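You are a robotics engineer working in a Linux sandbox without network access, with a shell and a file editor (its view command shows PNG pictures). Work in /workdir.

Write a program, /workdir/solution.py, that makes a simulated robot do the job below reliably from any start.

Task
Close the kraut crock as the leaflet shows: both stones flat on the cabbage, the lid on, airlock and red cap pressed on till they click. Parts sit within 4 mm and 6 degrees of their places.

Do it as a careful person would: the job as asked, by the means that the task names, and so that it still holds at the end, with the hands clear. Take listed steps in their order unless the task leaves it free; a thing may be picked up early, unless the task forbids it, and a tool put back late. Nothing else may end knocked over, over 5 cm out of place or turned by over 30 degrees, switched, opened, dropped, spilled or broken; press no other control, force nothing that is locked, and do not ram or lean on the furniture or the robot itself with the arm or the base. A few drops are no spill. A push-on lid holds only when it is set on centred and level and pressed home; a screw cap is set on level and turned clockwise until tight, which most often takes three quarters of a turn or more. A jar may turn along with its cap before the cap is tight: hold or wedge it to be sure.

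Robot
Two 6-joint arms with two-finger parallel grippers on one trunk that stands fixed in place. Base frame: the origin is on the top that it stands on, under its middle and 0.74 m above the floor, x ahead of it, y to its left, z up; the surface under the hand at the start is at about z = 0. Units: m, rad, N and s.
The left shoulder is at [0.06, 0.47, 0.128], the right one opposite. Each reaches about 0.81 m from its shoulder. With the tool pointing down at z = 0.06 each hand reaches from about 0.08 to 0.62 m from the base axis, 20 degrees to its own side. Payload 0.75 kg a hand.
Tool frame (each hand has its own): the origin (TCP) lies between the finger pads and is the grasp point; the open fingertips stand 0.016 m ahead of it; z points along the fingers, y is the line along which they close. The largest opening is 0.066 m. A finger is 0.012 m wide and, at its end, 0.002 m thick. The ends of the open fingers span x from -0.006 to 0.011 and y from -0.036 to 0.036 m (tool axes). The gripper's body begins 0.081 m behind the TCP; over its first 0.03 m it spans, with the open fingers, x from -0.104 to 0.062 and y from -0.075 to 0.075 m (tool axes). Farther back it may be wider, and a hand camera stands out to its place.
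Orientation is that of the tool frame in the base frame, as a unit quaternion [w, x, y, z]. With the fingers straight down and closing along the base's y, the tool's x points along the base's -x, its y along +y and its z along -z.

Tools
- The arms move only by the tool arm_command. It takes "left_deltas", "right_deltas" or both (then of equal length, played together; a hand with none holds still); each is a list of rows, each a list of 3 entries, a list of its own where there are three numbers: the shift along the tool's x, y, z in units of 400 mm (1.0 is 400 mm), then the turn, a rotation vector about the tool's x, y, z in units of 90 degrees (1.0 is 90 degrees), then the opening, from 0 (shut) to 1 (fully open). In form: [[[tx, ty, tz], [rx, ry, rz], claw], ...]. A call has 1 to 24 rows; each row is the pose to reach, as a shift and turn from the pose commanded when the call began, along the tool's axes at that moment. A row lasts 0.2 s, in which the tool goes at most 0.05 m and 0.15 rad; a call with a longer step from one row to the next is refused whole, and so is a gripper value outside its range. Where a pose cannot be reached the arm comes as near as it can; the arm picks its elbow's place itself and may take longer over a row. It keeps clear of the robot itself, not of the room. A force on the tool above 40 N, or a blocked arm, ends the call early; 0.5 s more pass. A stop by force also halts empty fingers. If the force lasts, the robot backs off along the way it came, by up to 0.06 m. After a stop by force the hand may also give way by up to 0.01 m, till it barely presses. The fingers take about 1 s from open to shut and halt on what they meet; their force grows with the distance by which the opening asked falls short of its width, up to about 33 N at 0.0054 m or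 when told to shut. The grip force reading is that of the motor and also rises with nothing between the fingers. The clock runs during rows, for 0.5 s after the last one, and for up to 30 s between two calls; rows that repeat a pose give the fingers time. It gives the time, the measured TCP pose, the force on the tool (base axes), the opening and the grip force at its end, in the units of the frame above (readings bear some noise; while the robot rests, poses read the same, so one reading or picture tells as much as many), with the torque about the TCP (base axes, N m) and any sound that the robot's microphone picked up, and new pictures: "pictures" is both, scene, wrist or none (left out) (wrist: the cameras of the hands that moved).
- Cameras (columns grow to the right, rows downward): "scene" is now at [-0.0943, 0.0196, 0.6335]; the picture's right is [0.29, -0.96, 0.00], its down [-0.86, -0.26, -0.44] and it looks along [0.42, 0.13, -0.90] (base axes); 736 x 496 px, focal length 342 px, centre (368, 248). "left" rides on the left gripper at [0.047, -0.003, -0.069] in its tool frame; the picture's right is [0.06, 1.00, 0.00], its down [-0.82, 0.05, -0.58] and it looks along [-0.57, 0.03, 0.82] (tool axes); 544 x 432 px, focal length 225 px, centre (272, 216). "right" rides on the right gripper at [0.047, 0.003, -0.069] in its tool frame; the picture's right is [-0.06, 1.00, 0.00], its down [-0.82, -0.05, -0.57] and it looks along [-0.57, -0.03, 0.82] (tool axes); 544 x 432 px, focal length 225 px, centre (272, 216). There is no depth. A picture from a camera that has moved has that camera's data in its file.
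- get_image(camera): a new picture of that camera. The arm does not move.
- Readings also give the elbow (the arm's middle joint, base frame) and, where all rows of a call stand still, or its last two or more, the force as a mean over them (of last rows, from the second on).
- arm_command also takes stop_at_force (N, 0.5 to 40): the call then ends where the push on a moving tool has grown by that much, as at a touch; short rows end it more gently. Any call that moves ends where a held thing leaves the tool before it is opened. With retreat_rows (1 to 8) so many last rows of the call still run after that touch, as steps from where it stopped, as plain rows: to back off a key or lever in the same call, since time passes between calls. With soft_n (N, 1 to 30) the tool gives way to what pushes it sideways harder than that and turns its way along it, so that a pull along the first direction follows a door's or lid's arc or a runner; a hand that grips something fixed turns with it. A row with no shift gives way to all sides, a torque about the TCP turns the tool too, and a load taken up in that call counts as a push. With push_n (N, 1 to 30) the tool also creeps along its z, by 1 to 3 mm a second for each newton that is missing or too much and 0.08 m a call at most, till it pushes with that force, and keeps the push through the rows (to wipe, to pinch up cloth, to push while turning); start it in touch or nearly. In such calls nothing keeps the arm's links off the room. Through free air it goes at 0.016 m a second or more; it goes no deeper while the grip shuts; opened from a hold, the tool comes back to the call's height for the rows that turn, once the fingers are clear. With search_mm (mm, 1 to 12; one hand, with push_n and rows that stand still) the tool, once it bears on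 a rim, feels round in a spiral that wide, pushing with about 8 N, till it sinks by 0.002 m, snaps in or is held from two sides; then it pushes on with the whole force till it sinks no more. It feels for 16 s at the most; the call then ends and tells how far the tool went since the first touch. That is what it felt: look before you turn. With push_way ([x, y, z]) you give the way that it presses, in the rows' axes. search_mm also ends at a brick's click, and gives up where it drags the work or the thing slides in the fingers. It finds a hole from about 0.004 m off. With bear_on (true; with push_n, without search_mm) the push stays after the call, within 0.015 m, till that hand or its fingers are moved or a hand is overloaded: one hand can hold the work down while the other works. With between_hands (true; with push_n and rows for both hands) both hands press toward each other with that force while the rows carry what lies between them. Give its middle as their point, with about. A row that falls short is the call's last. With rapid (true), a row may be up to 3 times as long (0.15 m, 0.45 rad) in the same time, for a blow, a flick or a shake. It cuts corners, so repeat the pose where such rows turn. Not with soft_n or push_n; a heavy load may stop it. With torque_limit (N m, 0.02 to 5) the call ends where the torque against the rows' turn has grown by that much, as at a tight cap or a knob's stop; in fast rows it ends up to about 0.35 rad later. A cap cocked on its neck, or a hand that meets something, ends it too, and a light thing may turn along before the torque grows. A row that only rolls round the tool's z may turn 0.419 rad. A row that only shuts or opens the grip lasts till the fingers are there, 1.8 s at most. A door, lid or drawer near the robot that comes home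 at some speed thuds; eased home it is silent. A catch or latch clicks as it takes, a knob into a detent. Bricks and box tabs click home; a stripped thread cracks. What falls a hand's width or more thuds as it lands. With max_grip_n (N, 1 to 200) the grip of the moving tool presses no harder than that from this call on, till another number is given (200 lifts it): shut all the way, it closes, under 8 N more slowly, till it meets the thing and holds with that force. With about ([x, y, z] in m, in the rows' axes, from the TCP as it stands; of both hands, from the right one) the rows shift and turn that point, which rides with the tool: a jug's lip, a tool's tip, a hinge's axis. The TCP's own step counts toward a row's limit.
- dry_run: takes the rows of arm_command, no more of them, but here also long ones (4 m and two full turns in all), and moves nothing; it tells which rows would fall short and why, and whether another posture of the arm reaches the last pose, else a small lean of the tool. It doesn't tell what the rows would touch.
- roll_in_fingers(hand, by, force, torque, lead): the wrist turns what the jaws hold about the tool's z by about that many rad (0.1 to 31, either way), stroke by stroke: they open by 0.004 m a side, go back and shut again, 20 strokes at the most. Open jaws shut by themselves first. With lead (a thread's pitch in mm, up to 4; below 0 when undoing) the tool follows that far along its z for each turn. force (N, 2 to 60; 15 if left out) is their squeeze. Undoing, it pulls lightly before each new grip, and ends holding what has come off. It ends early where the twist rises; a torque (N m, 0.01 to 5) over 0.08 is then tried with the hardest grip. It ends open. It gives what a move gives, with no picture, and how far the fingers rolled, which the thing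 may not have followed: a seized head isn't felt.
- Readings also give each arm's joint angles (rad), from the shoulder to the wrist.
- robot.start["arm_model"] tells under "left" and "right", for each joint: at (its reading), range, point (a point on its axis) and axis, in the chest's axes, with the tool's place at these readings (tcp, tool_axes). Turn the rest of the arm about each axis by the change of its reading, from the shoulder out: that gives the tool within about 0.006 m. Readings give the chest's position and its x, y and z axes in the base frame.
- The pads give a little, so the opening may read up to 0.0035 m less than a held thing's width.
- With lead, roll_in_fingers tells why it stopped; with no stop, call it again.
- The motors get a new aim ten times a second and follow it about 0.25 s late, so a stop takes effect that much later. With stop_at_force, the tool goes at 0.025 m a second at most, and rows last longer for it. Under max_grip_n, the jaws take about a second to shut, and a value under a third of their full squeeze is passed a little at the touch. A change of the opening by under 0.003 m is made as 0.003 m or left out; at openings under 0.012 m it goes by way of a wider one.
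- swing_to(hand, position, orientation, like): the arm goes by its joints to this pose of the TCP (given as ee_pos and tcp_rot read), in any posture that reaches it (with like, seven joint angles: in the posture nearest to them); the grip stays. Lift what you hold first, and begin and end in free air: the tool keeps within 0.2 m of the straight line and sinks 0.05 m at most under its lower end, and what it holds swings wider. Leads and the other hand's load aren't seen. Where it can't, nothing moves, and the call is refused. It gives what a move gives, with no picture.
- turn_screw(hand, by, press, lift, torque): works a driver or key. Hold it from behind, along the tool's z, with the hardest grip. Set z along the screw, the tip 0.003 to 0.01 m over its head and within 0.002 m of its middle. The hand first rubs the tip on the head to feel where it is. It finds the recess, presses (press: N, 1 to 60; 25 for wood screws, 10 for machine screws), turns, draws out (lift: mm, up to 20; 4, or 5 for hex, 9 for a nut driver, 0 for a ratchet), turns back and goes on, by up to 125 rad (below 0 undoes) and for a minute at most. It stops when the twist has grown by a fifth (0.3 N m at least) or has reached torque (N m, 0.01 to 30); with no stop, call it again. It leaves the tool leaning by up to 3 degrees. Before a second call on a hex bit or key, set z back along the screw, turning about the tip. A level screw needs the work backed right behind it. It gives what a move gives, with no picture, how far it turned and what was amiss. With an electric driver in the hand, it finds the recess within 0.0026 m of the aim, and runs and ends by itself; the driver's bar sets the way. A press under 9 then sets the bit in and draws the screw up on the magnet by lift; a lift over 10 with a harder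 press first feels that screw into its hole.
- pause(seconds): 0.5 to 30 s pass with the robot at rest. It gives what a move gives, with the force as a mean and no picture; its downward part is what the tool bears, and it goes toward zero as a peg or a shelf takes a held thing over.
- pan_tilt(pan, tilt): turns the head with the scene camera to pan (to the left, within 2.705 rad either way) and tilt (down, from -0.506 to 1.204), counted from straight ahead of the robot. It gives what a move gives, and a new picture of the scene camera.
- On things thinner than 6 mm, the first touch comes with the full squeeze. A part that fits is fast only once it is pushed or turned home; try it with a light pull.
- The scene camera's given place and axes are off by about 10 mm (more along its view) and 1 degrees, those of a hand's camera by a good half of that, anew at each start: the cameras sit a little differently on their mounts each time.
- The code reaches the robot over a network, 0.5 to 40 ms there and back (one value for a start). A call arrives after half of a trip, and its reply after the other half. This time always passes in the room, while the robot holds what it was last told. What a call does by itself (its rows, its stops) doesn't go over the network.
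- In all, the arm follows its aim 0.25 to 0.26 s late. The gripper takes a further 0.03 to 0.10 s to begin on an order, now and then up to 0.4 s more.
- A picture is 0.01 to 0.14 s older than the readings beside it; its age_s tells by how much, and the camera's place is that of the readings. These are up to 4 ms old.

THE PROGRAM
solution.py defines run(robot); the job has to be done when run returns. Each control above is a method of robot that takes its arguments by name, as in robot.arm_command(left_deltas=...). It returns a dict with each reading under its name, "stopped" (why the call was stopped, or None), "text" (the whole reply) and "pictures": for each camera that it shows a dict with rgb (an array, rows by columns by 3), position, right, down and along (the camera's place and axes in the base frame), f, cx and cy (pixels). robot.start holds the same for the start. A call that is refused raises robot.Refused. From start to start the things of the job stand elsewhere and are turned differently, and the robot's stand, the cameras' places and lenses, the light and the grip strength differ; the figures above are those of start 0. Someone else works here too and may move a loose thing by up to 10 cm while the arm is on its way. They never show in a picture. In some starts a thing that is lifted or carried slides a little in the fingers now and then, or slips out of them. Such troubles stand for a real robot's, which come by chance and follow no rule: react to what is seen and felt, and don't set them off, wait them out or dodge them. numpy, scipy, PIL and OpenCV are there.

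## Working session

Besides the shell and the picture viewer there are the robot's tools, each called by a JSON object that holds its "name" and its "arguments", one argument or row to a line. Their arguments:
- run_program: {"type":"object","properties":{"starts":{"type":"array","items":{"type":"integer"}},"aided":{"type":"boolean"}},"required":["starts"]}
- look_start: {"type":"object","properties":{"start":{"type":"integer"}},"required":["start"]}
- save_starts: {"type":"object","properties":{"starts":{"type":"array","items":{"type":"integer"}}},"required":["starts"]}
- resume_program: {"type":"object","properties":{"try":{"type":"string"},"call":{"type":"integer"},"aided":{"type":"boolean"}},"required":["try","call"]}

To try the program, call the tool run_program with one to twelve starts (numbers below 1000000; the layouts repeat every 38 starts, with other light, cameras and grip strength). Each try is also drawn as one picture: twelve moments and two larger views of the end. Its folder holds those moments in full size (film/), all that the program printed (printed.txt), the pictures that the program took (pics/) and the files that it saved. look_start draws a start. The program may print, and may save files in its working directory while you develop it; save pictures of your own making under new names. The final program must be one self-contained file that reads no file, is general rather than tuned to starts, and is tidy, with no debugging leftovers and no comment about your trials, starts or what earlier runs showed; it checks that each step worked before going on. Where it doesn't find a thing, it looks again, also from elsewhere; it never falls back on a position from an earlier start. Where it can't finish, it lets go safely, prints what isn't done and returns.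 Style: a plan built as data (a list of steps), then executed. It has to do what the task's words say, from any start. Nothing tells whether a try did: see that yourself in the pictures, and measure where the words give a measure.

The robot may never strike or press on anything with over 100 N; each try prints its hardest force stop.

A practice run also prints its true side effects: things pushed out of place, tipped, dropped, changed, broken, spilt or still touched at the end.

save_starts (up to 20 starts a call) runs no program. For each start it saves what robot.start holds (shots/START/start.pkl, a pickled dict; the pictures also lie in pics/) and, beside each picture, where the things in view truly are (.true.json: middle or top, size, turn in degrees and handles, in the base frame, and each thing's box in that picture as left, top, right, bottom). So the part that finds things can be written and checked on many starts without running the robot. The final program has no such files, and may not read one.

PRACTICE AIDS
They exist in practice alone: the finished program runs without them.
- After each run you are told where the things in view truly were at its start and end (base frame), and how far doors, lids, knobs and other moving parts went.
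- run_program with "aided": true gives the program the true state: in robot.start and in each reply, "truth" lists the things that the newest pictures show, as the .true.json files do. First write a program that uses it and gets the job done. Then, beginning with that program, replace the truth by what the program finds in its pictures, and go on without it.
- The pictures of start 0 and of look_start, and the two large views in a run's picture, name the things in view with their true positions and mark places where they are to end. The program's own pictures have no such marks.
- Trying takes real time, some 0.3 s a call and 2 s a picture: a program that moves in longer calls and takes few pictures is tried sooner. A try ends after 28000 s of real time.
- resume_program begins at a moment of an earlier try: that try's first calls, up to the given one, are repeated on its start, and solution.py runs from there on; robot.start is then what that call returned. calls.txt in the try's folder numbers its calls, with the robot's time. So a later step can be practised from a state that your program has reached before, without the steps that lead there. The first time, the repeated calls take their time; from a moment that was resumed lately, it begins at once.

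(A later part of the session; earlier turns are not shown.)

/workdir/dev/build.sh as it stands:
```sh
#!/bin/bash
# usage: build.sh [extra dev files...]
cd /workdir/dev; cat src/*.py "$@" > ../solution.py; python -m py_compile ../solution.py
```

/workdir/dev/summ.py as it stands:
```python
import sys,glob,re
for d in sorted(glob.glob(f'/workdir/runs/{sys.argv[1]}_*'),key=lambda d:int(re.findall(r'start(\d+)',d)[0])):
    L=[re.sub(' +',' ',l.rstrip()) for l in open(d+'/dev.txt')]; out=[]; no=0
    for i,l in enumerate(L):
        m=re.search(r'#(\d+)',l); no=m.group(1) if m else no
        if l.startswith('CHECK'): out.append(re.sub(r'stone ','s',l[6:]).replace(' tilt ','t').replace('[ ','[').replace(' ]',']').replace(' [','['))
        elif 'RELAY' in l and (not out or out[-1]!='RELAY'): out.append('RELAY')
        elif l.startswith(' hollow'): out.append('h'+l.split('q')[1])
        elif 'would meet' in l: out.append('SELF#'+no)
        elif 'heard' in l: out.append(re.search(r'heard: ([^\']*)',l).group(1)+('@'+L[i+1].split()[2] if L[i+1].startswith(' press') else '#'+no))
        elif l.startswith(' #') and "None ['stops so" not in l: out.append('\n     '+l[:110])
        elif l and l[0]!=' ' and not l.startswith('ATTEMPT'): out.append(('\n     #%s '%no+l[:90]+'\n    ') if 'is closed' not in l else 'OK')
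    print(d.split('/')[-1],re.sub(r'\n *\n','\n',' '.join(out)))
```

{"name": "run_program", "arguments": {
  "starts": [3033,3000,3001,3002,3003,3004,3005,3006,3007,3008,3009,3010]
}}

```text
start 3033: the program ran to its end; ended at 308 s after 182 calls; force stops 0; side effects: none; picture: runs/023_start3033/film.png
truly, at the start (base frame, m): kraut crock middle [0.413, -0.009, 0.063], turned 90.0 degrees; weight stone middle [0.211, -0.086, 0.017], turned -67.0 degrees; weight stone middle [0.401, -0.299, 0.017], turned -55.0 degrees; crock lid middle [0.062, 0.199, 0.02], turned 166.0 degrees; airlock middle [0.235, 0.205, 0.016], turned 78.0 degrees; airlock cap middle [0.356, 0.355, 0.007], turned 136.0 degrees; drilled block middle [0.167, 0.358, 0.014], turned 94.0 degrees
truly, at the end (base frame, m): kraut crock middle [0.413, -0.009, 0.063], turned 90.0 degrees; crock lid middle [0.411, -0.009, 0.137], turned 122.0 degrees; airlock middle [0.411, -0.009, 0.174], turned 165.0 degrees; airlock cap middle [0.411, -0.009, 0.209], turned -165.0 degrees; drilled block middle [0.167, 0.358, 0.014], turned 94.0 degrees
The crock is closed.

start 3000: the program ran to its end; ended at 367 s after 213 calls; force stops 0; side effects: none; picture: runs/023_start3000/film.png
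truly, at the start (base frame, m): kraut crock middle [0.313, -0.06, 0.063], turned -81.0 degrees; weight stone middle [0.314, 0.136, 0.017], turned -127.0 degrees; weight stone middle [0.069, 0.215, 0.017], turned 31.0 degrees; crock lid middle [0.393, -0.26, 0.02], turned -166.0 degrees; airlock middle [0.106, -0.309, 0.016], turned 5.0 degrees; airlock cap middle [0.222, -0.471, 0.007], turned 138.0 degrees; drilled block middle [0.352, -0.412, 0.014], turned -84.0 degrees; kraut crock leaflet middle [0.664, -0.105, 0.133], turned -89.0 degrees
truly, at the end (base frame, m): kraut crock middle [0.313, -0.06, 0.063], turned -81.0 degrees; crock lid middle [0.313, -0.06, 0.137], turned -32.0 degrees; airlock middle [0.313, -0.06, 0.174], turned 155.0 degrees; airlock cap middle [0.313, -0.06, 0.209], turned -69.0 degrees; drilled block middle [0.352, -0.412, 0.014], turned -84.0 degrees
The crock is closed.

start 3001: the program ran to its end; ended at 321 s after 188 calls; force stops 0; side effects: none; picture: runs/023_start3001/film.png
truly, at the start (base frame, m): kraut crock middle [0.192, -0.049, 0.063], turned 70.0 degrees; weight stone middle [0.305, 0.255, 0.017], turned -85.0 degrees; weight stone middle [0.103, 0.326, 0.017], turned 7.0 degrees; crock lid middle [0.161, -0.271, 0.02], turned 16.0 degrees; airlock middle [0.261, -0.502, 0.016], turned -55.0 degrees; airlock cap middle [0.214, -0.414, 0.007], turned 76.0 degrees; kraut crock leaflet middle [0.513, -0.15, 0.133], turned -85.0 degrees; drilled block middle [0.344, -0.446, 0.014], turned -62.0 degrees
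truly, at the end (base frame, m): kraut crock middle [0.192, -0.049, 0.063], turned 70.0 degrees; weight stone middle [0.217, -0.023, 0.089], turned -45.0 degrees; weight stone middle [0.169, -0.072, 0.089], turned 136.0 degrees; crock lid middle [0.193, -0.05, 0.137], turned 119.0 degrees; airlock middle [0.193, -0.05, 0.174], turned -151.0 degrees; airlock cap middle [0.193, -0.05, 0.209], turned 31.0 degrees; drilled block middle [0.344, -0.446, 0.014], turned -62.0 degrees; kraut crock leaflet middle [0.513, -0.15, 0.133], turned -85.0 degrees
The crock is closed.

start 3002: the program ran to its end; ended at 284 s after 178 calls; force stops 0; side effects: none; picture: runs/023_start3002/film.png
truly, at the start (base frame, m): kraut crock middle [0.352, 0.06, 0.063], turned 107.0 degrees; weight stone middle [0.283, 0.25, 0.017], turned -168.0 degrees; weight stone middle [0.26, 0.419, 0.017], turned -109.0 degrees; crock lid middle [0.272, -0.157, 0.02], turned -69.0 degrees; airlock middle [0.107, -0.252, 0.016], turned -172.0 degrees; airlock cap middle [0.026, -0.097, 0.007], turned 143.0 degrees; kraut crock leaflet middle [0.58, 0.198, 0.133], turned -84.0 degrees; drilled block middle [0.255, -0.31, 0.014], turned -85.0 degrees
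truly, at the end (base frame, m): kraut crock middle [0.352, 0.06, 0.063], turned 107.0 degrees; crock lid middle [0.351, 0.058, 0.137], turned 20.0 degrees; airlock middle [0.351, 0.058, 0.174], turned -165.0 degrees; airlock cap middle [0.351, 0.058, 0.209], turned 68.0 degrees; drilled block middle [0.255, -0.31, 0.014], turned -85.0 degrees; kraut crock leaflet middle [0.58, 0.198, 0.133], turned -84.0 degrees
The crock is closed.

start 3003: the program ran to its end; ended at 310 s after 181 calls; force stops 0; side effects: none; picture: runs/023_start3003/film.png
truly, at the start (base frame, m): kraut crock middle [0.342, 0.0, 0.063], turned -70.0 degrees; weight stone middle [0.144, 0.059, 0.017], turned -151.0 degrees; weight stone middle [0.245, 0.228, 0.017], turned -30.0 degrees; crock lid middle [0.19, -0.332, 0.02], turned 96.0 degrees; airlock middle [0.325, -0.16, 0.016], turned -29.0 degrees; airlock cap middle [0.107, -0.06, 0.007], turned 44.0 degrees; kraut crock leaflet middle [0.63, -0.151, 0.133], turned -85.0 degrees
truly, at the end (base frame, m): kraut crock middle [0.342, 0.0, 0.063], turned -70.0 degrees; weight stone middle [0.311, -0.018, 0.089], turned 119.0 degrees; weight stone middle [0.372, 0.016, 0.089], turned -61.0 degrees; crock lid middle [0.342, -0.002, 0.137], turned -97.0 degrees; airlock middle [0.342, -0.002, 0.174], turned -50.0 degrees; airlock cap middle [0.342, -0.002, 0.209], turned -61.0 degrees; drilled block middle [0.27, -0.483, 0.014], turned -94.0 degrees
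The crock is closed.

start 3004: the program ran to its end; ended at 571 s after 370 calls; force stops 0; side effects: none; picture: runs/023_start3004/film.png
truly, at the start (base frame, m): kraut crock middle [0.28, 0.017, 0.063], turned 178.0 degrees; weight stone middle [0.374, 0.223, 0.017], turned 75.0 degrees; weight stone middle [0.19, 0.304, 0.017], turned 145.0 degrees; crock lid middle [0.238, -0.224, 0.02], turned -35.0 degrees; airlock middle [0.381, -0.47, 0.016], turned 107.0 degrees; airlock cap middle [0.164, -0.384, 0.007], turned 4.0 degrees; drilled block middle [0.343, -0.383, 0.014], turned -86.0 degrees; kraut crock leaflet middle [0.612, 0.099, 0.133], turned -80.0 degrees
truly, at the end (base frame, m): kraut crock middle [0.28, 0.017, 0.063], turned 178.0 degrees; crock lid middle [0.28, 0.016, 0.137], turned 66.0 degrees; airlock middle [0.28, 0.016, 0.174], turned -55.0 degrees; airlock cap middle [0.28, 0.016, 0.209], turned -134.0 degrees; drilled block middle [0.343, -0.383, 0.014], turned -86.0 degrees
stone 1: the stone 1 is not seen where it should be
lid: the lid does not sit right
lid: the lid does not sit right
lid: the lid does not sit right
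lid: the lid does not sit right
lid: the lid does not sit right
The crock is closed.

start 3005: the program ran to its end; ended at 332 s after 201 calls; force stops 0; side effects: none; picture: runs/023_start3005/film.png
truly, at the start (base frame, m): kraut crock middle [0.427, -0.036, 0.063], turned -67.0 degrees; weight stone middle [0.115, 0.011, 0.017], turned -95.0 degrees; weight stone middle [0.408, 0.346, 0.017], turned 101.0 degrees; crock lid middle [0.165, -0.287, 0.02], turned 21.0 degrees; airlock middle [0.32, -0.209, 0.016], turned -18.0 degrees; airlock cap middle [0.34, -0.312, 0.007], turned 42.0 degrees; kraut crock leaflet middle [0.654, -0.016, 0.133], turned -89.0 degrees; drilled block middle [0.348, -0.443, 0.014], turned -84.0 degrees
truly, at the end (base frame, m): kraut crock middle [0.427, -0.036, 0.063], turned -67.0 degrees; weight stone middle [0.435, -0.002, 0.089], turned -16.0 degrees; crock lid middle [0.426, -0.038, 0.137], turned -161.0 degrees; airlock middle [0.426, -0.038, 0.174], turned -79.0 degrees; airlock cap middle [0.426, -0.038, 0.209], turned 180.0 degrees; drilled block middle [0.348, -0.443, 0.014], turned -84.0 degrees
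stone 2: the right hand was stopped: stopped in row 6 (right hand): the held thing left the tool; the commanded pose is now the measured one
The crock is closed.

start 3006: the program ran to its end; ended at 286 s after 170 calls; force stops 0; side effects: none; picture: runs/023_start3006/film.png
truly, at the start (base frame, m): kraut crock middle [0.329, 0.034, 0.063], turned -86.0 degrees; weight stone middle [0.106, 0.005, 0.017], turned -92.0 degrees; weight stone middle [0.16, 0.229, 0.017], turned 148.0 degrees; crock lid middle [0.316, -0.2, 0.02], turned -173.0 degrees; airlock middle [0.07, -0.166, 0.016], turned -121.0 degrees; airlock cap middle [0.098, -0.309, 0.007], turned -115.0 degrees; kraut crock leaflet middle [0.583, 0.037, 0.133], turned -91.0 degrees; drilled block middle [0.25, -0.36, 0.014], turned -95.0 degrees
truly, at the end (base frame, m): kraut crock middle [0.329, 0.034, 0.063], turned -86.0 degrees; crock lid middle [0.329, 0.033, 0.137], turned 112.0 degrees; airlock middle [0.329, 0.033, 0.174], turned -75.0 degrees; airlock cap middle [0.329, 0.033, 0.209], turned 6.0 degrees; drilled block middle [0.25, -0.36, 0.014], turned -95.0 degrees
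The crock is closed.

start 3007: the program ran to its end; ended at 340 s after 194 calls; force stops 0; side effects: none; picture: runs/023_start3007/film.png
truly, at the start (base frame, m): kraut crock middle [0.271, 0.089, 0.063], turned -104.0 degrees; weight stone middle [0.349, 0.24, 0.017], turned -11.0 degrees; weight stone middle [0.311, 0.386, 0.017], turned 8.0 degrees; crock lid middle [0.202, -0.11, 0.02], turned 4.0 degrees; airlock middle [0.17, -0.36, 0.016], turned 107.0 degrees; airlock cap middle [0.361, -0.129, 0.007], turned -88.0 degrees; drilled block middle [0.284, -0.278, 0.014], turned -91.0 degrees; kraut crock leaflet middle [0.639, 0.024, 0.133], turned -84.0 degrees
truly, at the end (base frame, m): kraut crock middle [0.271, 0.089, 0.063], turned -104.0 degrees; crock lid middle [0.272, 0.088, 0.137], turned 78.0 degrees; airlock middle [0.272, 0.088, 0.174], turned -72.0 degrees; airlock cap middle [0.272, 0.088, 0.209], turned -162.0 degrees; drilled block middle [0.284, -0.278, 0.014], turned -91.0 degrees
The crock is closed.

start 3008: the program ran to its end; ended at 282 s after 164 calls; force stops 0; side effects: none; picture: runs/023_start3008/film.png
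truly, at the start (base frame, m): kraut crock middle [0.321, 0.103, 0.063], turned 3.0 degrees; weight stone middle [0.107, 0.188, 0.017], turned 35.0 degrees; weight stone middle [0.327, 0.476, 0.017], turned 10.0 degrees; crock lid middle [0.209, -0.122, 0.02], turned -83.0 degrees; airlock middle [0.128, -0.334, 0.016], turned -59.0 degrees; airlock cap middle [0.201, -0.307, 0.007], turned 103.0 degrees; kraut crock leaflet middle [0.566, 0.098, 0.133], turned -86.0 degrees; drilled block middle [0.268, -0.281, 0.014], turned -89.0 degrees
truly, at the end (base frame, m): kraut crock middle [0.321, 0.103, 0.063], turned 3.0 degrees; crock lid middle [0.322, 0.101, 0.137], turned 23.0 degrees; airlock middle [0.322, 0.101, 0.174], turned -74.0 degrees; airlock cap middle [0.322, 0.101, 0.209], turned -152.0 degrees; drilled block middle [0.268, -0.281, 0.014], turned -89.0 degrees
The crock is closed.

start 3009: the program ran to its end; ended at 296 s after 181 calls; force stops 0; side effects: none; picture: runs/023_start3009/film.png
truly, at the start (base frame, m): kraut crock middle [0.346, -0.01, 0.063], turned -79.0 degrees; weight stone middle [0.081, 0.135, 0.017], turned 121.0 degrees; weight stone middle [0.369, 0.173, 0.017], turned -179.0 degrees; crock lid middle [0.313, -0.259, 0.02], turned 158.0 degrees; airlock middle [0.036, -0.265, 0.016], turned -13.0 degrees; airlock cap middle [0.113, -0.137, 0.007], turned 78.0 degrees; kraut crock leaflet middle [0.599, 0.0, 0.133], turned -89.0 degrees; drilled block middle [0.293, -0.439, 0.014], turned -87.0 degrees
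truly, at the end (base frame, m): kraut crock middle [0.346, -0.01, 0.063], turned -79.0 degrees; weight stone middle [0.314, -0.025, 0.089], turned 119.0 degrees; weight stone middle [0.376, 0.008, 0.089], turned -60.0 degrees; crock lid middle [0.345, -0.012, 0.137], turned 25.0 degrees; airlock middle [0.345, -0.012, 0.174], turned 179.0 degrees; airlock cap middle [0.345, -0.012, 0.209], turned -44.0 degrees; drilled block middle [0.293, -0.439, 0.014], turned -87.0 degrees
The crock is closed.

start 3010: the program ran to its end; ended at 323 s after 203 calls; force stops 0; side effects: none; picture: runs/023_start3010/film.png
truly, at the start (base frame, m): kraut crock middle [0.267, -0.045, 0.063], turned -86.0 degrees; weight stone middle [0.327, 0.178, 0.017], turned 110.0 degrees; weight stone middle [0.175, 0.158, 0.017], turned 109.0 degrees; crock lid middle [0.238, -0.247, 0.02], turned 101.0 degrees; airlock middle [0.474, -0.362, 0.016], turned -82.0 degrees; airlock cap middle [0.123, -0.068, 0.007], turned 61.0 degrees; drilled block middle [0.31, -0.425, 0.014], turned -83.0 degrees; kraut crock leaflet middle [0.62, -0.121, 0.133], turned -85.0 degrees
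truly, at the end (base frame, m): kraut crock middle [0.267, -0.045, 0.063], turned -86.0 degrees; weight stone middle [0.301, -0.045, 0.089], turned -90.0 degrees; weight stone middle [0.23, -0.044, 0.089], turned 90.0 degrees; crock lid middle [0.267, -0.046, 0.137], turned 163.0 degrees; airlock middle [0.267, -0.046, 0.174], turned -46.0 degrees; airlock cap middle [0.267, -0.046, 0.209], turned 75.0 degrees; drilled block middle [0.31, -0.425, 0.014], turned -83.0 degrees
stone 2: the left hand was stopped: stopped in row 6 (left hand): the held thing left the tool; the commanded pose is now the measured one
lid: the right hand was stopped: stopped in row 5 (right hand): the held thing left the tool; the commanded pose is now the measured one
The crock is closed.
```

```bash
cd /workdir/dev; rm -rf src_023; cp -r src src_023; cp ../solution.py solution_023.py; cat replay.py; cat show.sh; ls ../runs/023_start3004 ../runs/023_start3004/film; ls ../runs/023_start3004/pics | wc -l
```

```text
from load import *
import resource
class Replay:
    class Refused(Exception): pass
    def __init__(s,run):
        s.it=s.gen(run); s.start=next(s.it)[2]; s.n=0
    def gen(s,run):
        for f in sorted(glob.glob(f'/workdir/runs/{run}/log*.pkl')):
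            f=open(f,'rb')
            while True:
                try: n,k,r=pickle.load(f)
                except EOFError: break
                r['pictures']={c:{**p,'rgb':cv2.imdecode(p['rgb'],1)} for c,p in r['pictures'].items()}
                yield n,k,r
    def __getattr__(s,name):
        def f(**k):
            n,k0,r=next(s.it); s.n+=1
            assert n==name,(s.n,n,name)
            t=time.process_time()
            if t-T[0]>8: print('  #%d'%s.n,name,'cpu %.1f'%(t-T[0]),'MB',resource.getrusage(0).ru_maxrss//1024)
            T[0]=t
            return r
        return f
T=[time.process_time()]
if __name__=='__main__':
    run(Replay(sys.argv[1])); print('peak MB',resource.getrusage(0).ru_maxrss//1024,'cpu',time.process_time())
#!/bin/bash
# show.sh RUN from to : trace lines between call numbers
awk -v a=$2 -v b=$3 '{ if (match($0,/#[0-9]+/)) n=substr($0,RSTART+1,RLENGTH-1)+0; if (n>=a && n<=b) print }' /workdir/runs/$1/dev.txt | sed 's/  */ /g; s/\[ /[/g; s/ \]/]/g' | cut -c1-170
../runs/023_start3004:
calls.txt
film
film.png
pics
printed.txt
solution.py

../runs/023_start3004/film:
00_0s.png
01_37s.png
02_91s.png
03_151s.png
04_186s.png
05_227s.png
06_310s.png
07_344s.png
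08_382s.png
09_417s.png
10_480s.png
11_571s.png
302
```

View /workdir/runs/023_start3004/film.png

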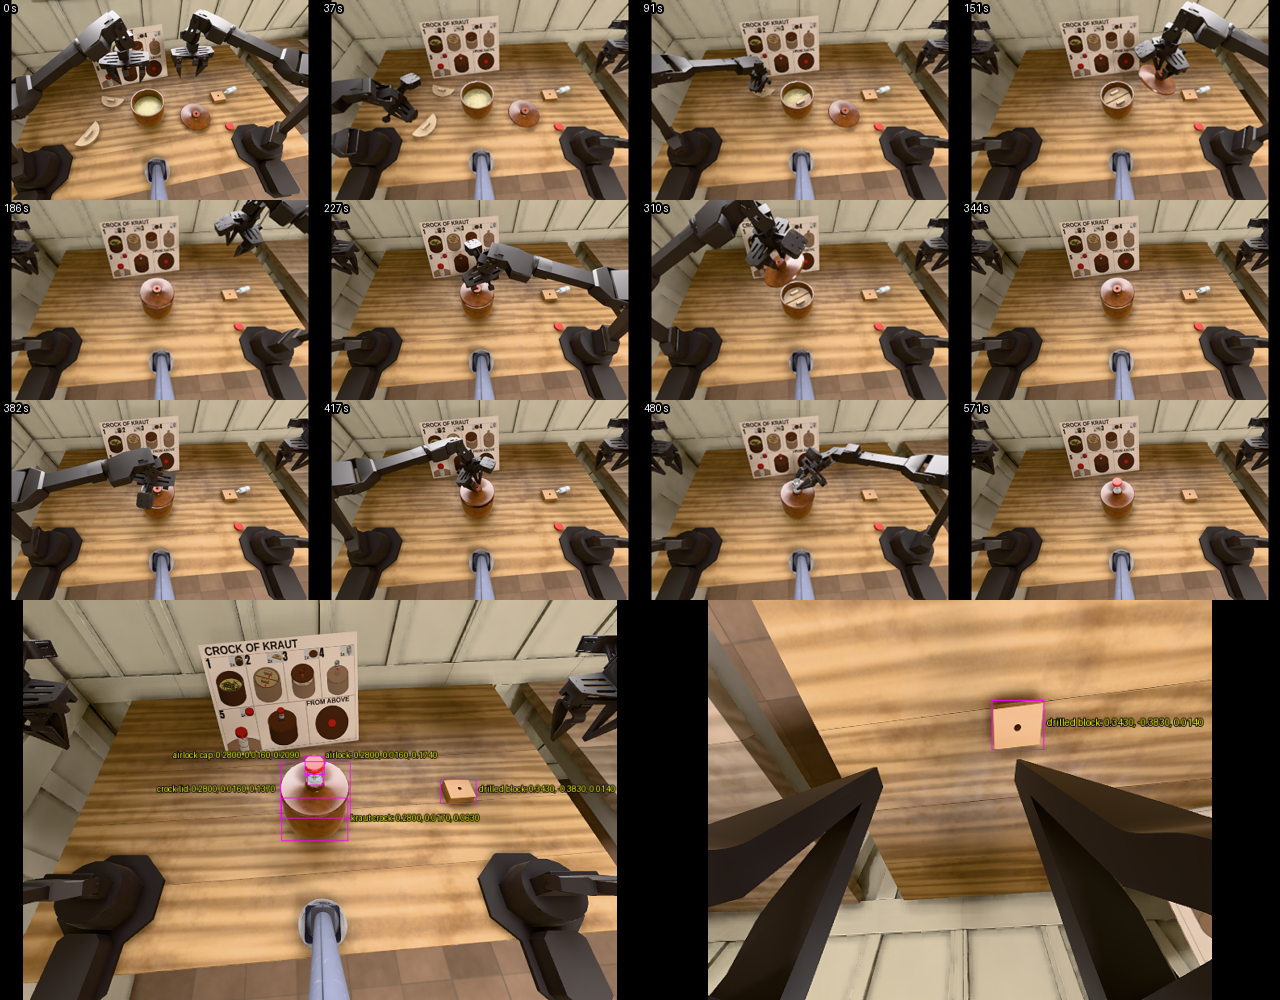

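```bash
cd /workdir/dev; cat trace.py quiet.py dbg.py; ./build.sh dbg.py trace.py quiet.py
```

```text
# ---- development only: tracing
import time as _time
TRUE={'crock':'kraut crock','lid':'crock lid','airlock':'airlock','cap':'airlock cap','stone 1':'weight stone','stone 2':'weight stone','block':'drilled block','leaflet':'kraut crock leaflet'}
CEN={'crock':(0,0,.0625),'lid':(0,0,.0195),'airlock':(0,0,.038),'cap':(0,0,.007),'stone 1':(0,.035,.017),'stone 2':(0,.035,.017),'block':(0,0,.014),'leaflet':(0,.01,-.024)}
_J=[None]; _M=[None]
def _no(): return len(_J[0].rig.robot.log)-1
def _err(n):
    job=_J[0]; c=apply(job.belief.where(n),CEN[n]); ts=[t for t in job.rig.robot.last.get('truth') or [] if t['name']==TRUE[n]]
    if not ts: return 'at %s'%(c*1e3)
    t=min(ts,key=lambda t:norm(t['centre']-c)); return 'true %s t%d err %s'%((np.array(t['centre'])*1e3).round().astype(int),t['tilt'],(c-t['centre'])*1e3)
def _wrap(cls,name,before=None,after=None):
    f=getattr(cls,name)
    def g(*a,**k):
        x=before(*a,**k) if before else None
        r=f(*a,**k)
        if after: after(x,r,*a,**k)
        return r
    setattr(cls,name,g)
_fit=fit
def fit(sight,shape,guess,spread,screens=()):
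    m=_fit(sight,shape,guess,spread,screens); _M[0]=(m,guess); return m
_S=[]
_wrap(Belief,'surprise',after=lambda x,r,*a:_S.append(r))
def _b_obs(*a,**k): _M[0]=None; _S.clear()
def _a_obs(x,r,w,sight,n,*a,**k):
    if _M[0]: m,g=_M[0]; print('    see #%d'%_no(),sight.camera[:1],n,r,'q%.2f sh%.2f'%(m.quality,m.share),'sur',np.round(_S[:1]+_S[-1:]).astype(int),twist_between(g,m.frame)/U6,_err(n))
_wrap(World,'observe',_b_obs,_a_obs)
_wrap(World,'best_match',after=lambda x,r,w,sight,n,*a,**k:print('    find #%d'%_no(),sight.camera[:1],n,'merit %.2f'%r[0],('q%.2f sh%.2f %s'%(r[1].quality,r[1].share,apply(r[2],CEN[n])*1e3)) if r[1] else ''))
_wrap(Rig,'calibrate',after=lambda x,r,rig,h:print('  calibrate',h.name,'q%.2f'%_M[0][0].quality))
_wrap(Hand,'move',after=lambda x,r,h,T,**k:print('  move #%d'%_no(),h.name[0],T[:3,3]*1e3,'miss',twist_between(T,h.tool)/U6,'F',np.array(h.rig.reply[h.name+'_wrist_force']),'o%.1f'%(h.opening*1e3)))
_wrap(Hand,'press',after=lambda x,r,h,T,f:print('  press #%d'%_no(),f,'miss',twist_between(T,h.tool)/U6,'F',np.array(h.rig.reply[h.name+'_wrist_force']),'o%.1f'%(h.opening*1e3)))
_wrap(Hand,'grip',after=lambda x,r,h,o,**k:print('  grip #%d'%_no(),'%.1f -> %.1f'%(o*1e3,h.opening*1e3),h.rig.reply[h.name+'_grasp_force']))
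_wrap(Job,'travel',after=lambda x,r,j,h,q,**k:print('  travel #%d'%_no(),h.name[0],h.tool[:3,3]*1e3,h.joints.round(2).tolist(),'miss',((q-h.posture)*1e3).round()))
_wrap(Job,'choose',after=lambda x,r,j,st,*a:print(' choose',st.part,r[0].name,'tool z',(j.belief.where(st.part)@r[1])[:3,2].round(2).tolist(),'RELAY %s'%(r[3][:3,3]*1e3) if r[3] is not None else ''))
_wrap(Job,'attempt',before=lambda j,st,**k:print('ATTEMPT',st.part,'#%d'%_no(),'t',j.rig.reply['time_s'],'cpu %.0f'%_time.process_time()))
_wrap(Job,'seated',after=lambda x,r,j,h,st:print('CHECK',st.part,(j.belief.where(st.part,st.onto)[:3,3]-EZ*st.height)*1e3,'tilt %.1f'%(np.arccos(min(1,j.belief.where(st.part,st.onto)[2,2]))/DEG)))
_wrap(Job,'__init__',before=lambda j,r:_J.__setitem__(0,j))
_run0=run
def run(robot): _run0(Logged(robot))
_wrap(Job,'upside_down',after=lambda x,r,j,h,n:n=='cap' and print('  hollow',r,'q%.2f'%_M[0][0].quality))
_wrap(World,'match_near',before=lambda w,s,n,sc:w.belief.where(n,s.camera),after=lambda g,r,*a:_M.__setitem__(0,(r,g)))
import builtins as _b, traceback as _tb
def print(*a,**k):
    with open('dev.txt','a') as f: _b.print(*a,**k,file=f)
    if str(a[0]).startswith(('Not done','The crock is')): _b.print(*a)
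_run=run
def run(robot):
    try: _run(robot)
    except Exception as e: print(_tb.format_exc()); _b.print('EXC',repr(e)[:150])

# ---- development only
import pickle as _pk
class Logged:
    def __init__(s, robot):
        s._r=robot; s.Refused=robot.Refused; s.start=robot.start; s.log=[]; s.truth={}; s._note('start',{},robot.start)
    def _note(s,n,k,r):
        for t in r.get('truth') or []: s.truth[t['name']]=t
        s.last=r; r=dict(r)
        r['pictures']={c:{**p,'rgb':cv2.imencode('.png',np.asarray(p['rgb']))[1]} for c,p in (r.get('pictures') or {}).items()}
        _pk.dump((n,k,r),open('log%03d.pkl'%(len(s.log)//60),'ab')); s.log.append(n)
    def __getattr__(s,n):
        def f(**k):
            r=getattr(s._r,n)(**k); s._note(n,k,r)
            odd=[l for l in r.get('text','').split('\n') if l and not l.startswith(('time_s','left_','right_','chest','head pan','stops so far')) and 'joints allow' not in l]
            if (odd and n!='get_image') or r.get('stopped'): print('   #%d'%(len(s.log)-1),n,r.get('stopped'),odd)
            return r
        return f
np.set_printoptions(linewidth=200,suppress=True,precision=1)
U6=np.array([MM]*3+[DEG]*3)
def true_frame(t):
    c=np.array(t['centre']); y=t['yaw']*DEG; n=t['name']
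    if n=='weight stone':
        R=rot(EZ*y); return pose(R,c-R@[0,.035,0]-EZ*.017)
    if n=='airlock' and t['tilt']>45:
        a=-heading(y); R=np.array([np.cross(EZ,a),EZ,a]).T; return pose(R,c-a*.038)
    return pose(rot(EZ*y) if n in('drilled block','kraut crock leaflet') else None,[c[0],c[1],t['foot_top_z'][0]])
```

{"name": "run_program", "arguments": {
  "starts": [3004,3011,3012,3013],
  "aided": true
}}

```text
start 3004: the program ran to its end; ended at 511 s after 329 calls; force stops 0; side effects: none; picture: runs/024_start3004/film.png
truly, at the start (base frame, m): kraut crock middle [0.28, 0.017, 0.063], turned 178.0 degrees; weight stone middle [0.374, 0.223, 0.017], turned 75.0 degrees; weight stone middle [0.19, 0.304, 0.017], turned 145.0 degrees; crock lid middle [0.238, -0.224, 0.02], turned -35.0 degrees; airlock middle [0.381, -0.47, 0.016], turned 107.0 degrees; airlock cap middle [0.164, -0.384, 0.007], turned 4.0 degrees; drilled block middle [0.343, -0.383, 0.014], turned -86.0 degrees; kraut crock leaflet middle [0.612, 0.099, 0.133], turned -80.0 degrees
truly, at the end (base frame, m): kraut crock middle [0.28, 0.017, 0.063], turned 178.0 degrees; crock lid middle [0.281, 0.016, 0.137], turned 109.0 degrees; airlock middle [0.281, 0.016, 0.174], turned -54.0 degrees; airlock cap middle [0.281, 0.016, 0.209], turned -134.0 degrees; drilled block middle [0.343, -0.383, 0.014], turned -86.0 degrees
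The crock is closed.

start 3011: the program ran to its end; ended at 265 s after 157 calls; force stops 0; side effects: none; picture: runs/024_start3011/film.png
truly, at the start (base frame, m): kraut crock middle [0.292, -0.072, 0.063], turned -98.0 degrees; weight stone middle [0.247, 0.126, 0.017], turned -155.0 degrees; weight stone middle [0.195, 0.341, 0.017], turned -92.0 degrees; crock lid middle [0.196, -0.298, 0.02], turned -29.0 degrees; airlock middle [0.414, -0.51, 0.016], turned -129.0 degrees; airlock cap middle [0.34, -0.572, 0.007], turned 171.0 degrees; kraut crock leaflet middle [0.539, 0.013, 0.133], turned -78.0 degrees; drilled block middle [0.31, -0.461, 0.014], turned -89.0 degrees
truly, at the end (base frame, m): kraut crock middle [0.292, -0.072, 0.063], turned -98.0 degrees; weight stone middle [0.323, -0.055, 0.089], turned -61.0 degrees; weight stone middle [0.262, -0.091, 0.089], turned 120.0 degrees; crock lid middle [0.291, -0.073, 0.137], turned 158.0 degrees; airlock middle [0.291, -0.073, 0.174], turned -59.0 degrees; airlock cap middle [0.291, -0.073, 0.209], turned 141.0 degrees; drilled block middle [0.31, -0.461, 0.014], turned -89.0 degrees
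The crock is closed.

start 3012: the program ran to its end; ended at 358 s after 225 calls; force stops 0; side effects: none; picture: runs/024_start3012/film.png
truly, at the start (base frame, m): kraut crock middle [0.272, -0.054, 0.063], turned -174.0 degrees; weight stone middle [0.433, 0.142, 0.017], turned -15.0 degrees; weight stone middle [0.257, 0.291, 0.017], turned -53.0 degrees; crock lid middle [0.423, -0.263, 0.02], turned -106.0 degrees; airlock middle [0.158, -0.228, 0.016], turned -125.0 degrees; airlock cap middle [0.083, -0.251, 0.007], turned 82.0 degrees; kraut crock leaflet middle [0.657, -0.101, 0.133], turned -95.0 degrees; drilled block middle [0.312, -0.431, 0.014], turned -90.0 degrees
truly, at the end (base frame, m): kraut crock middle [0.272, -0.054, 0.063], turned -174.0 degrees; crock lid middle [0.272, -0.055, 0.137], turned 0.0 degrees; airlock middle [0.272, -0.055, 0.174], turned 45.0 degrees; airlock cap middle [0.272, -0.055, 0.209], turned -97.0 degrees; drilled block middle [0.312, -0.431, 0.014], turned -90.0 degrees
The crock is closed.

start 3013: the program ran to its end; ended at 258 s after 160 calls; force stops 0; side effects: none; picture: runs/024_start3013/film.png
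truly, at the start (base frame, m): kraut crock middle [0.349, 0.144, 0.063], turned 179.0 degrees; weight stone middle [0.354, 0.417, 0.017], turned 85.0 degrees; weight stone middle [0.122, 0.285, 0.017], turned -137.0 degrees; crock lid middle [0.306, -0.108, 0.02], turned -77.0 degrees; airlock middle [0.142, 0.021, 0.016], turned -28.0 degrees; airlock cap middle [0.122, -0.193, 0.007], turned 48.0 degrees; drilled block middle [0.319, -0.249, 0.014], turned -87.0 degrees
truly, at the end (base frame, m): kraut crock middle [0.349, 0.144, 0.063], turned 179.0 degrees; crock lid middle [0.348, 0.145, 0.137], turned -107.0 degrees; airlock middle [0.348, 0.145, 0.174], turned -166.0 degrees; airlock cap middle [0.348, 0.145, 0.209], turned 109.0 degrees; drilled block middle [0.319, -0.249, 0.014], turned -87.0 degrees
The crock is closed.
```

```bash
cd /workdir/dev; python summ.py 024 | cut -c1-200; grep -n "ATTEMPT\|CHECK" ../runs/024_start3004/dev.txt | cut -c1-120; ./show.sh 024_start3004 0 12 | grep "crock\|lid"
```

```text
024_start3004 s1[-0.6 0.5 -0.3]t0.6 s2[0.7 -1.3 -0.2]t0.9 
     #74 lid: the lid is not seen where it should be
     lid[-0.3 -0.7 5.3]t3.7 
     #115 lid: the lid does not sit right
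     lid[-1. -0.5 5.1]t3.7 lid[1.3 -1.4 5.3]t4.4 
     #149 lid: the lid does not sit right
     lid[1.7 -1.6 4.9]t4.6 lid[-0.2 -2.4 5.1]t3.6 
     #183 lid: the lid does not sit right
     lid[-0.5 -2.2 6.1]t3.9 lid[-0.1 0.4 6.]t3.7 
     #216 lid: the lid does not sit right
     lid[0.7 0.5 5.4]t3.9 lid[-5.4 -1. 1.7]t0.2 snap@18 RELAY h0.16 cap[0.2 -2.5 -1.6]t3.6 snap@24 OK
024_start3011 s1[0.9 -0.8 -0.2]t0.7 s2[2.2 -1.3 0.6]t0.4 lid[-1. 0.5 1.7]t0.1 snap@15 h0.25 snap@15 OK
024_start3012 
     #10 stone 1: the stone 1 is not seen where it should be
     s1[-0.8 0.4 -0.5]t0.3 s2[-2.4 -0.2 0.]t1.0 lid[-1.5 -1.3 0.7]t0.4 RELAY snap@15 h0.13 snap@15 OK
024_start3013 s1[-0.4 0.4 -1.1]t0.9 s2[1.1 -0.4 -0.1]t0.6 lid[-1.3 0.4 1.1]t0.1 snap@18 h0.41 snap@12 OK
13:ATTEMPT stone 1 #5 t 9.9 cpu 6
62:CHECK stone 1 [-0.6  0.5 -0.3] tilt 0.6
63:ATTEMPT stone 2 #35 t 57.6 cpu 13
118:CHECK stone 2 [ 0.7 -1.3 -0.2] tilt 0.9
119:ATTEMPT lid #65 t 104.5 cpu 21
138:ATTEMPT lid #79 t 137.2 cpu 24
191:CHECK lid [-0.3 -0.7  5.3] tilt 3.7
196:ATTEMPT lid #120 t 194.1 cpu 33
208:CHECK lid [-1.  -0.5  5.1] tilt 3.7
237:CHECK lid [ 1.3 -1.4  5.3] tilt 4.4
242:ATTEMPT lid #155 t 246.8 cpu 40
257:CHECK lid [ 1.7 -1.6  4.9] tilt 4.6
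286:CHECK lid [-0.2 -2.4  5.1] tilt 3.6
291:ATTEMPT lid #188 t 292.0 cpu 47
306:CHECK lid [-0.5 -2.2  6.1] tilt 3.9
335:CHECK lid [-0.1  0.4  6. ] tilt 3.7
340:ATTEMPT lid #221 t 336.7 cpu 53
353:CHECK lid [0.7 0.5 5.4] tilt 3.9
382:CHECK lid [-5.4 -1.   1.7] tilt 0.2
383:ATTEMPT airlock #249 t 370.8 cpu 60
428:ATTEMPT cap #280 t 426.1 cpu 66
478:CHECK cap [ 0.2 -2.5 -1.6] tilt 3.6
 find #5 s crock merit 1.63 q0.71 sh1.00 [283. 15. 62.5]
 find #5 s lid merit 1.74 q0.79 sh1.00 [235. -228. 19.5]
 see #6 s crock True q0.71 sh1.00 sur [1 1] [-0.1 0.4 2.9 -0.5 -0.1 0.1] true [280 17 63] t0 err [-5.3 -4.4 -0.5]
 see #6 s lid True q0.79 sh1.00 sur [0 0] [-0.7 -0.2 -2.3 0.1 0.3 -0.2] true [238 -224 20] t0 err [-3.8 -2.9 -0.5]
 see #8 l crock True q0.74 sh0.27 sur [1 1] [5.6 -3.8 0.2 1.6 -0.1 -1.3] true [280 17 63] t0 err [-4.6 -2.5 -0.5]
```

```bash
cd /workdir/dev; ./show.sh 024_start3004 60 150 | grep -v "leaflet\|block\|airlock\| cap "
```

```text
 press #60 1 miss [-0.5 -0.6 0.6 -0. -0. -0.1] F [-1. 1.2 2.5] o13.5
 press #61 3 miss [-0.5 -0.6 0.6 -0. -0. -0.1] F [0. -0.6 3.5] o13.5
 press #62 0 miss [-0.2 0.2 0.1 0. 0. -0.] F [-0.1 -0.2 -0.9] o13.5
 grip #63 22.0 -> 21.6 0.0
 move #64 l [255.4 33.8 175.9] miss [-0. 0.1 -1.7 -0. 0.2 0.2] F [-0.1 -0.6 -1.3] o21.6
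 see #65 l stone 2 True q0.81 sh0.88 sur [0 0] [-0. -0. 0.3 -0.7 0.1 -0.1] true [246 26 89] t0 err [1.4 0.2 0.3]
 see #65 l crock True q0.84 sh0.59 sur [1 1] [-0.5 0.1 -0.1 0.3 -0.1 -0.1] true [280 17 63] t0 err [0.9 0.7 -0.5]
 see #65 l stone 1 True q0.79 sh0.83 sur [14 14] [-1.5 1.2 -1.2 0. -0.2 -1.5] true [313 8 89] t0 err [2.2 -0.2 -0.7]
CHECK stone 2 [0.7 -1.3 -0.2] tilt 0.9
ATTEMPT lid #65 t 104.5 cpu 21
 see #66 s crock True q0.70 sh0.74 sur [0 0] [0.2 0.4 2.3 0.1 -0.1 0.] true [280 17 63] t0 err [1.1 0.7 -0.5]
 see #66 s lid True q0.79 sh1.00 sur [1 1] [-0.7 -0.3 -2.4 0. 0.5 -0.3] true [238 -224 20] t0 err [0.3 1.8 -0.5]
 choose lid right tool z [-0.32, 0.12, -0.94] 
 travel #68 l [280.8 468.8 281.1] [-0.01, -0.44, 1.82, 0.02, 1.78, -0.01] miss [-5. -4. 7. 2. -3. -7.]
 travel #70 r [261.2 -231.7 168.6] [0.68, -0.03, 1.85, 0.3, 1.52, -2.15] miss [3. -1. -4. -1. 0. -1.]
 see #71 r lid True q0.74 sh0.75 sur [6 6] [-1.6 -15.4 -7.7 5.4 1.1 -0.4] true [238 -224 20] t0 err [-2.5 1.4 -0.5]
 choose lid right tool z [-0.34, 0.0, -0.94] 
 travel #73 r [262.8 -224.4 104.1] [0.77, 0.12, 1.89, 0.17, 1.35, 0.71] miss [1. -1. -2. 1. 2. -7.]
 see #74 r lid False q0.58 sh0.88 sur [45 45] [-2.1 13.5 4.7 0.1 -0.2 0.] true [287 -232 20] t0 err [-54.3 8.6 -0.5]
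lid: the lid is not seen where it should be
 grip #77 60.0 -> 59.9 0.1
 move #78 r [280. -224. 151.1] miss [-1. 0. -1.1 -0. 0.2 0.4] F [-0.7 0. -0.9] o59.9
 travel #79 r [278.9 -469.1 279.5] [0.05, -0.45, 1.84, -0.07, 1.7, 0.05] miss [-15. 5. -7. 6. 3. -15.]
ATTEMPT lid #79 t 137.2 cpu 24
 see #80 s crock True q0.72 sh0.93 sur [0 0] [0.1 0.4 2.2 0.2 -0.1 0.1] true [280 17 63] t0 err [-2.7 -0.7 -0.5]
 find #80 s lid merit 1.63 q0.75 sh1.00 [319. -240. 19.5]
 choose lid right tool z [0.17, -0.3, -0.94] 
 travel #81 r [308.6 -216.9 170.9] [1.01, 0.08, 1.7, -0.38, 1.46, 2.1] miss [-0. 3. -2. 2. 2. -2.]
 see #82 r lid True q0.74 sh0.80 sur [1 1] [-1.8 0.9 1.4 -0.4 -0.3 -0.4] true [326 -238 20] t0 err [-6.4 0.5 -0.5]
 choose lid right tool z [0.17, -0.3, -0.94] 
 travel #83 r [308.3 -216.4 107.] [1.01, 0.15, 1.83, -0.39, 1.28, 2.14] miss [-3. 0. 5. 3. -11. 1.]
 see #84 r lid True q0.75 sh0.83 sur [2 2] [-0.4 -0.2 0.6 -0.5 0. 0.] true [326 -238 20] t0 err [-5.9 0.2 -0.5]
 move #85 r [314.9 -228.8 66.6] miss [-0.8 0.7 0.4 -0.1 -0.2 0.1] F [1. 1.7 1.5] o59.9
 see #86 r lid True q0.79 sh0.77 sur [1 1] [-0.4 -0.3 0.5 -0.2 0. 0.] true [326 -238 20] t0 err [-6.3 0. -0.5]
 move #87 r [319.3 -237.3 40.3] miss [-0. 1.3 0.3 0.2 -0. 0.3] F [0.2 0.3 1.6] o59.9
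 see #88 r lid True q0.84 sh0.75 sur [1 1] [0.2 -0.1 0.4 -0.2 0. 0.] true [326 -238 20] t0 err [-6.4 -0.1 -0.5]
 grip #89 0.0 -> 39.4 28.5
 move #90 r [319. -236.7 80.4] miss [-1.2 0.1 -0.1 0.1 0.1 0.4] F [0.1 0.5 -6.7] o39.4
 see #91 r lid True q0.84 sh0.61 sur [0 0] [0.3 0.2 0.3 -0.1 0. 0.1] true [325 -238 59] t0 err [-6.3 -0.3 0.2]
 choose lid right tool z [0.17, -0.29, -0.94] 
 travel #93 r [281.1 12.8 198.] [1.15, 0.37, 1.21, -0.01, 1.17, -0.18] miss [4. 1. 2. 8. 2. -5.]
 see #94 r lid True q0.84 sh0.61 sur [9 9] [0. -0.7 1.3 -1. 0. -0.] true [285 14 178] t2 err [-3.4 0.8 -1.7]
 see #95 s lid True q0.83 sh0.54 sur [3 3] [1.6 0.1 -5.6 -0.2 -0.8 0.3] true [285 14 178] t1 err [-4.4 -0.5 -0.5]
 see #95 s crock True q0.76 sh0.54 sur [1 1] [-0.2 0.8 2.6 -0.1 -0.2 0.1] true [280 17 63] t0 err [-3.8 -0.8 -0.5]
 move #96 r [275.8 14.7 172.2] miss [2.4 -0.2 0.3 0.1 -0.1 -0.3] F [0.9 0.4 -3.] o39.4
 see #97 r lid True q0.84 sh0.61 sur [1 1] [-0. -0.2 0.6 -0.1 -0. -0.] true [283 17 152] t0 err [-4.3 -0.9 -1.5]
 see #98 s lid True q0.77 sh0.52 sur [1 1] [0.3 0.2 -4.3 0.2 -0.4 0.2] true [283 17 152] t0 err [-4.9 -0.9 -1.]
 see #98 s crock True q0.67 sh0.37 sur [27 3] [-0.2 -5.2 -1.2 0.8 -0.2 0.1] true [280 17 63] t0 err [1.5 -0.5 -0.5]
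 move #99 r [281.2 14.9 172.5] miss [-1.8 0.5 -0.9 -0.3 0.3 -0.] F [-2.4 -5.1 -6.] o39.4
 see #100 r lid True q0.84 sh0.61 sur [0 0] [-0. -0.1 0.3 0. 0. 0.] true [284 17 150] t1 err [-4.4 -0.1 -0.5]
 see #101 s lid True q0.75 sh0.52 sur [1 1] [0.2 0.1 -3.2 0.3 -0.4 0.2] true [284 17 150] t1 err [-4.7 -0.1 -0.1]
 see #101 s crock True q0.68 sh0.39 sur [1 1] [0.2 -0.4 -3.9 0.5 -0. 0.] true [280 17 63] t0 err [1.5 -0.5 -0.5]
 move #102 r [281.2 14.9 172.6] miss [-1.9 0.4 -0.6 -0.2 0.1 0.1] F [0.3 2.5 -4.6] o39.4
 see #103 r lid True q0.84 sh0.61 sur [0 0] [-0. -0. 0.1 0. 0. 0.] true [285 17 150] t0 err [-5.4 -0.1 -0.1]
 see #104 s lid True q0.76 sh0.52 sur [5 5] [-1.1 -0.7 -2.7 0.3 -0.5 0.3] true [285 18 151] t0 err [-5.4 -0.7 -0.7]
 see #104 s crock True q0.67 sh0.39 sur [1 1] [0.6 -0.3 -4.2 0.3 0.3 -0.2] true [280 17 63] t0 err [1.6 -0.6 -0.5]
 move #105 r [281.2 14.7 172.6] miss [-0.5 1.9 -1. 0.4 -0.2 0.1] F [2.4 4.6 -3.6] o39.4
 see #106 r lid True q0.85 sh0.61 sur [0 0] [0. -0.1 0. 0.1 -0. -0.] true [286 19 150] t0 err [-4.9 -0.6 -0.5]
 see #107 s lid True q0.78 sh0.50 sur [1 1] [0.6 0.3 -3.7 -0.1 -0.1 0.] true [286 19 150] t0 err [-5.3 -0.7 -0.2]
 see #107 s crock True q0.66 sh0.47 sur [13 13] [-0.6 -1.1 -0.1 2.3 -0.3 0.2] true [280 17 63] t0 err [1.5 -0.5 -0.5]
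 move #108 r [281.1 14.8 158.7] miss [1.1 2. 7.3 0.8 -0.6 0.2] F [-1. 0.5 6.3] o39.4
 press #109 1 miss [0.3 0.8 6.6 0.4 -0.4 0.3] F [0.5 1.6 2.9] o39.4
 press #110 3 miss [-0.3 0.2 6.3 0.2 -0.2 0.2] F [0.3 0.1 3.6] o39.2
 press #111 0 miss [-0.7 -1.1 -0.5 -0.4 0.1 0.1] F [0.5 1.6 -1.4] o39.2
 grip #112 60.0 -> 60.2 0.1
 move #113 r [274.2 -5.4 225.7] miss [-0.2 -0.7 -1.8 -0.3 0.2 0.] F [-0.5 0.6 -1.5] o60.2
 see #114 r lid True q0.77 sh0.84 sur [3 3] [-0.3 -1.1 0.8 -1. -2.1 -2.8] true [286 16 141] t4 err [-5.8 0.8 0.5]
 see #115 s lid True q0.74 sh0.88 sur [1 1] [1.2 0.2 -1.6 0.1 -0.2 0.1] true [286 16 141] t4 err [-6.1 -0.1 0.6]
 see #115 s lid True q0.75 sh0.88 sur [0 0] [0.3 0.1 -1.6 0. -0.1 0.1] true [286 16 141] t4 err [-6.3 -0.2 0.7]
CHECK lid [-0.3 -0.7 5.3] tilt 3.7
lid: the lid does not sit right
 grip #118 60.0 -> 60.2 0.1
 move #119 r [270.7 -22. 271.6] miss [-1.3 0.2 -0.3 -0.2 0.1 0.3] F [-0.2 0. -1.2] o60.2
 travel #120 r [280.1 -469.6 279.3] [0.04, -0.43, 1.83, -0.07, 1.7, 0.02] miss [-13. -4. 4. 6. 1. -10.]
ATTEMPT lid #120 t 194.1 cpu 33
 see #121 s lid True q0.76 sh1.00 sur [0 0] [0.1 0. -0.7 0.1 -0.1 0.] true [286 16 141] t4 err [-6.3 -0.2 0.8]
 choose lid left tool z [0.37, -0.14, -0.92] 
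 travel #123 l [246.4 27.7 224.6] [1.28, 0.25, 1.31, -0.31, 1.37, -2.25] miss [-3. -5. 8. 1. -8. 1.]
 see #124 l lid True q0.55 sh0.85 sur [1 1] [-0.8 -0.4 -0.6 -0.3 0.2 0.] true [286 16 141] t4 err [-6. -0.5 0.8]
 see #125 l lid True q0.58 sh0.85 sur [0 0] [-0.1 -0.1 0.1 -0. 0.1 0.] true [286 16 141] t4 err [-6. -0.4 0.8]
 see #126 s lid True q0.78 sh0.31 sur [2 2] [0.5 1.2 -0. -1.3 -0. -0.] true [286 16 141] t4 err [-6.1 -0.5 0.7]
 see #126 s lid True q0.72 sh0.34 sur [21 21] [-0.1 2.8 -3.9 1.7 1.6 -0.9] true [286 16 141] t4 err [-6.8 -0.5 0.6]
CHECK lid [-1. -0.5 5.1] tilt 3.7
 choose lid left tool z [0.37, -0.14, -0.92] 
 travel #127 l [247.7 27.6 224.3] [1.28, 0.24, 1.31, -0.31, 1.37, -2.24] miss [5. -3. 5. -2. -3. 6.]
 see #128 l lid True q0.59 sh0.90 sur [1 1] [-0.2 -0.3 0. -0. -0.1 -0.] true [286 16 141] t4 err [-6.7 -0.5 0.6]
 move #129 l [262.7 21.6 186.] miss [-0.4 0.2 1. -0.3 -0.1 -0.2] F [-0.4 -0.1 1.5] o59.7
 see #130 l lid True q0.74 sh0.87 sur [1 1] [0.1 -0.8 0.3 -0. 0. 0.] true [286 16 141] t4 err [-6.6 -0.6 0.4]
 move #131 l [273.2 17.6 160.1] miss [-0. -0.1 -0.4 0. -0.1 -0.1] F [-0.5 -0.1 1.1] o59.7
 see #132 l lid True q0.74 sh0.89 sur [3 3] [0.1 -0.5 0.9 0. -0. -0.] true [286 16 141] t4 err [-6.6 -0.5 0.2]
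 grip #133 0.0 -> 39.7 29.6
 move #134 l [272.9 17.9 199.9] miss [0. -0.4 -2.3 0.2 0.2 0.2] F [0.4 -0.7 -6.1] o39.7
 see #135 l lid True q0.75 sh0.80 sur [0 0] [-0.1 0. 0.3 -0. -0.1 -0.] true [286 16 178] t3 err [-6.2 -0.8 0.5]
 choose lid left tool z [0.37, -0.13, -0.92] 
 travel #136 l [276.8 19. 195.3] [1.19, 0.32, 1.29, -0.23, 1.31, -2.33] miss [3. -1. -2. 1. 5. -1.]
 see #137 l lid True q0.75 sh0.80 sur [0 0] [0. -0. 0. 0. 0. 0.] true [288 18 176] t0 err [-5.9 -1.4 -0.]
 see #138 s lid True q0.87 sh0.29 sur [1 1] [-0. 0.3 -2.6 -0.5 -0.8 0.5] true [288 18 176] t0 err [-6. -1.4 0.]
 see #138 s crock True q0.76 sh0.46 sur [14 14] [-0.6 -0.9 0.5 2.4 -0.4 0.3] true [280 17 63] t0 err [1.3 -0.8 -0.5]
 move #139 l [276.1 18.6 169.9] miss [0.9 -0.2 0.7 -0.1 -0. -0.] F [-0.3 0.1 -2.4] o39.7
 see #140 l lid True q0.78 sh0.80 sur [0 0] [0. -0. 0. 0.1 0.1 0.] true [288 17 151] t0 err [-5.8 -1. 0.2]
 see #141 s lid True q0.84 sh0.26 sur [1 1] [0.2 0.7 -2.4 -0.8 -0.4 0.2] true [288 17 151] t0 err [-6. -1.1 0.1]
 see #141 s crock True q0.55 sh0.38 sur [5 5] [-0.6 -0. 2.3 1. -1. 0.6] true [280 17 63] t0 err [1.3 -0.8 -0.5]
 move #142 l [276. 18.7 155.9] miss [-0.8 -0.8 5.2 -0.2 -0.4 -0.3] F [-1.1 0.4 4.8] o39.7
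 press #143 1 miss [-0.8 -0.9 5.1 -0.2 -0.5 -0.4] F [1.1 -1.3 5.5] o39.7
 press #144 3 miss [-0.7 -0.9 5. -0.1 -0.5 -0.3] F [-0.6 0.4 3.6] o39.7
 press #145 0 miss [-0.1 0. -0. 0. 0.1 -0.] F [-0.6 -0.1 -0.7] o39.7
 grip #146 60.0 -> 59.7 0.0
 move #147 l [254.5 27.3 221.6] miss [0.1 0.3 -2.3 0.1 -0.1 0.3] F [0. -1.6 -0.8] o59.7
 see #148 l lid True q0.63 sh0.90 sur [5 5] [-0.3 -2.1 -0.5 4. -1. -0.2] true [287 16 141] t5 err [-6.1 -1. 0.2]
 see #149 s lid True q0.79 sh0.47 sur [1 1] [0.3 -0.4 -2.9 -0.2 -0.4 0.2] true [287 16 141] t5 err [-5.9 -1.1 0.6]
 see #149 s lid True q0.79 sh0.47 sur [0 0] [0.1 0. -2.8 -0.2 -0.3 0.2] true [287 16 141] t5 err [-5.9 -1.1 0.8]
CHECK lid [1.3 -1.4 5.3] tilt 4.4
lid: the lid does not sit right
```

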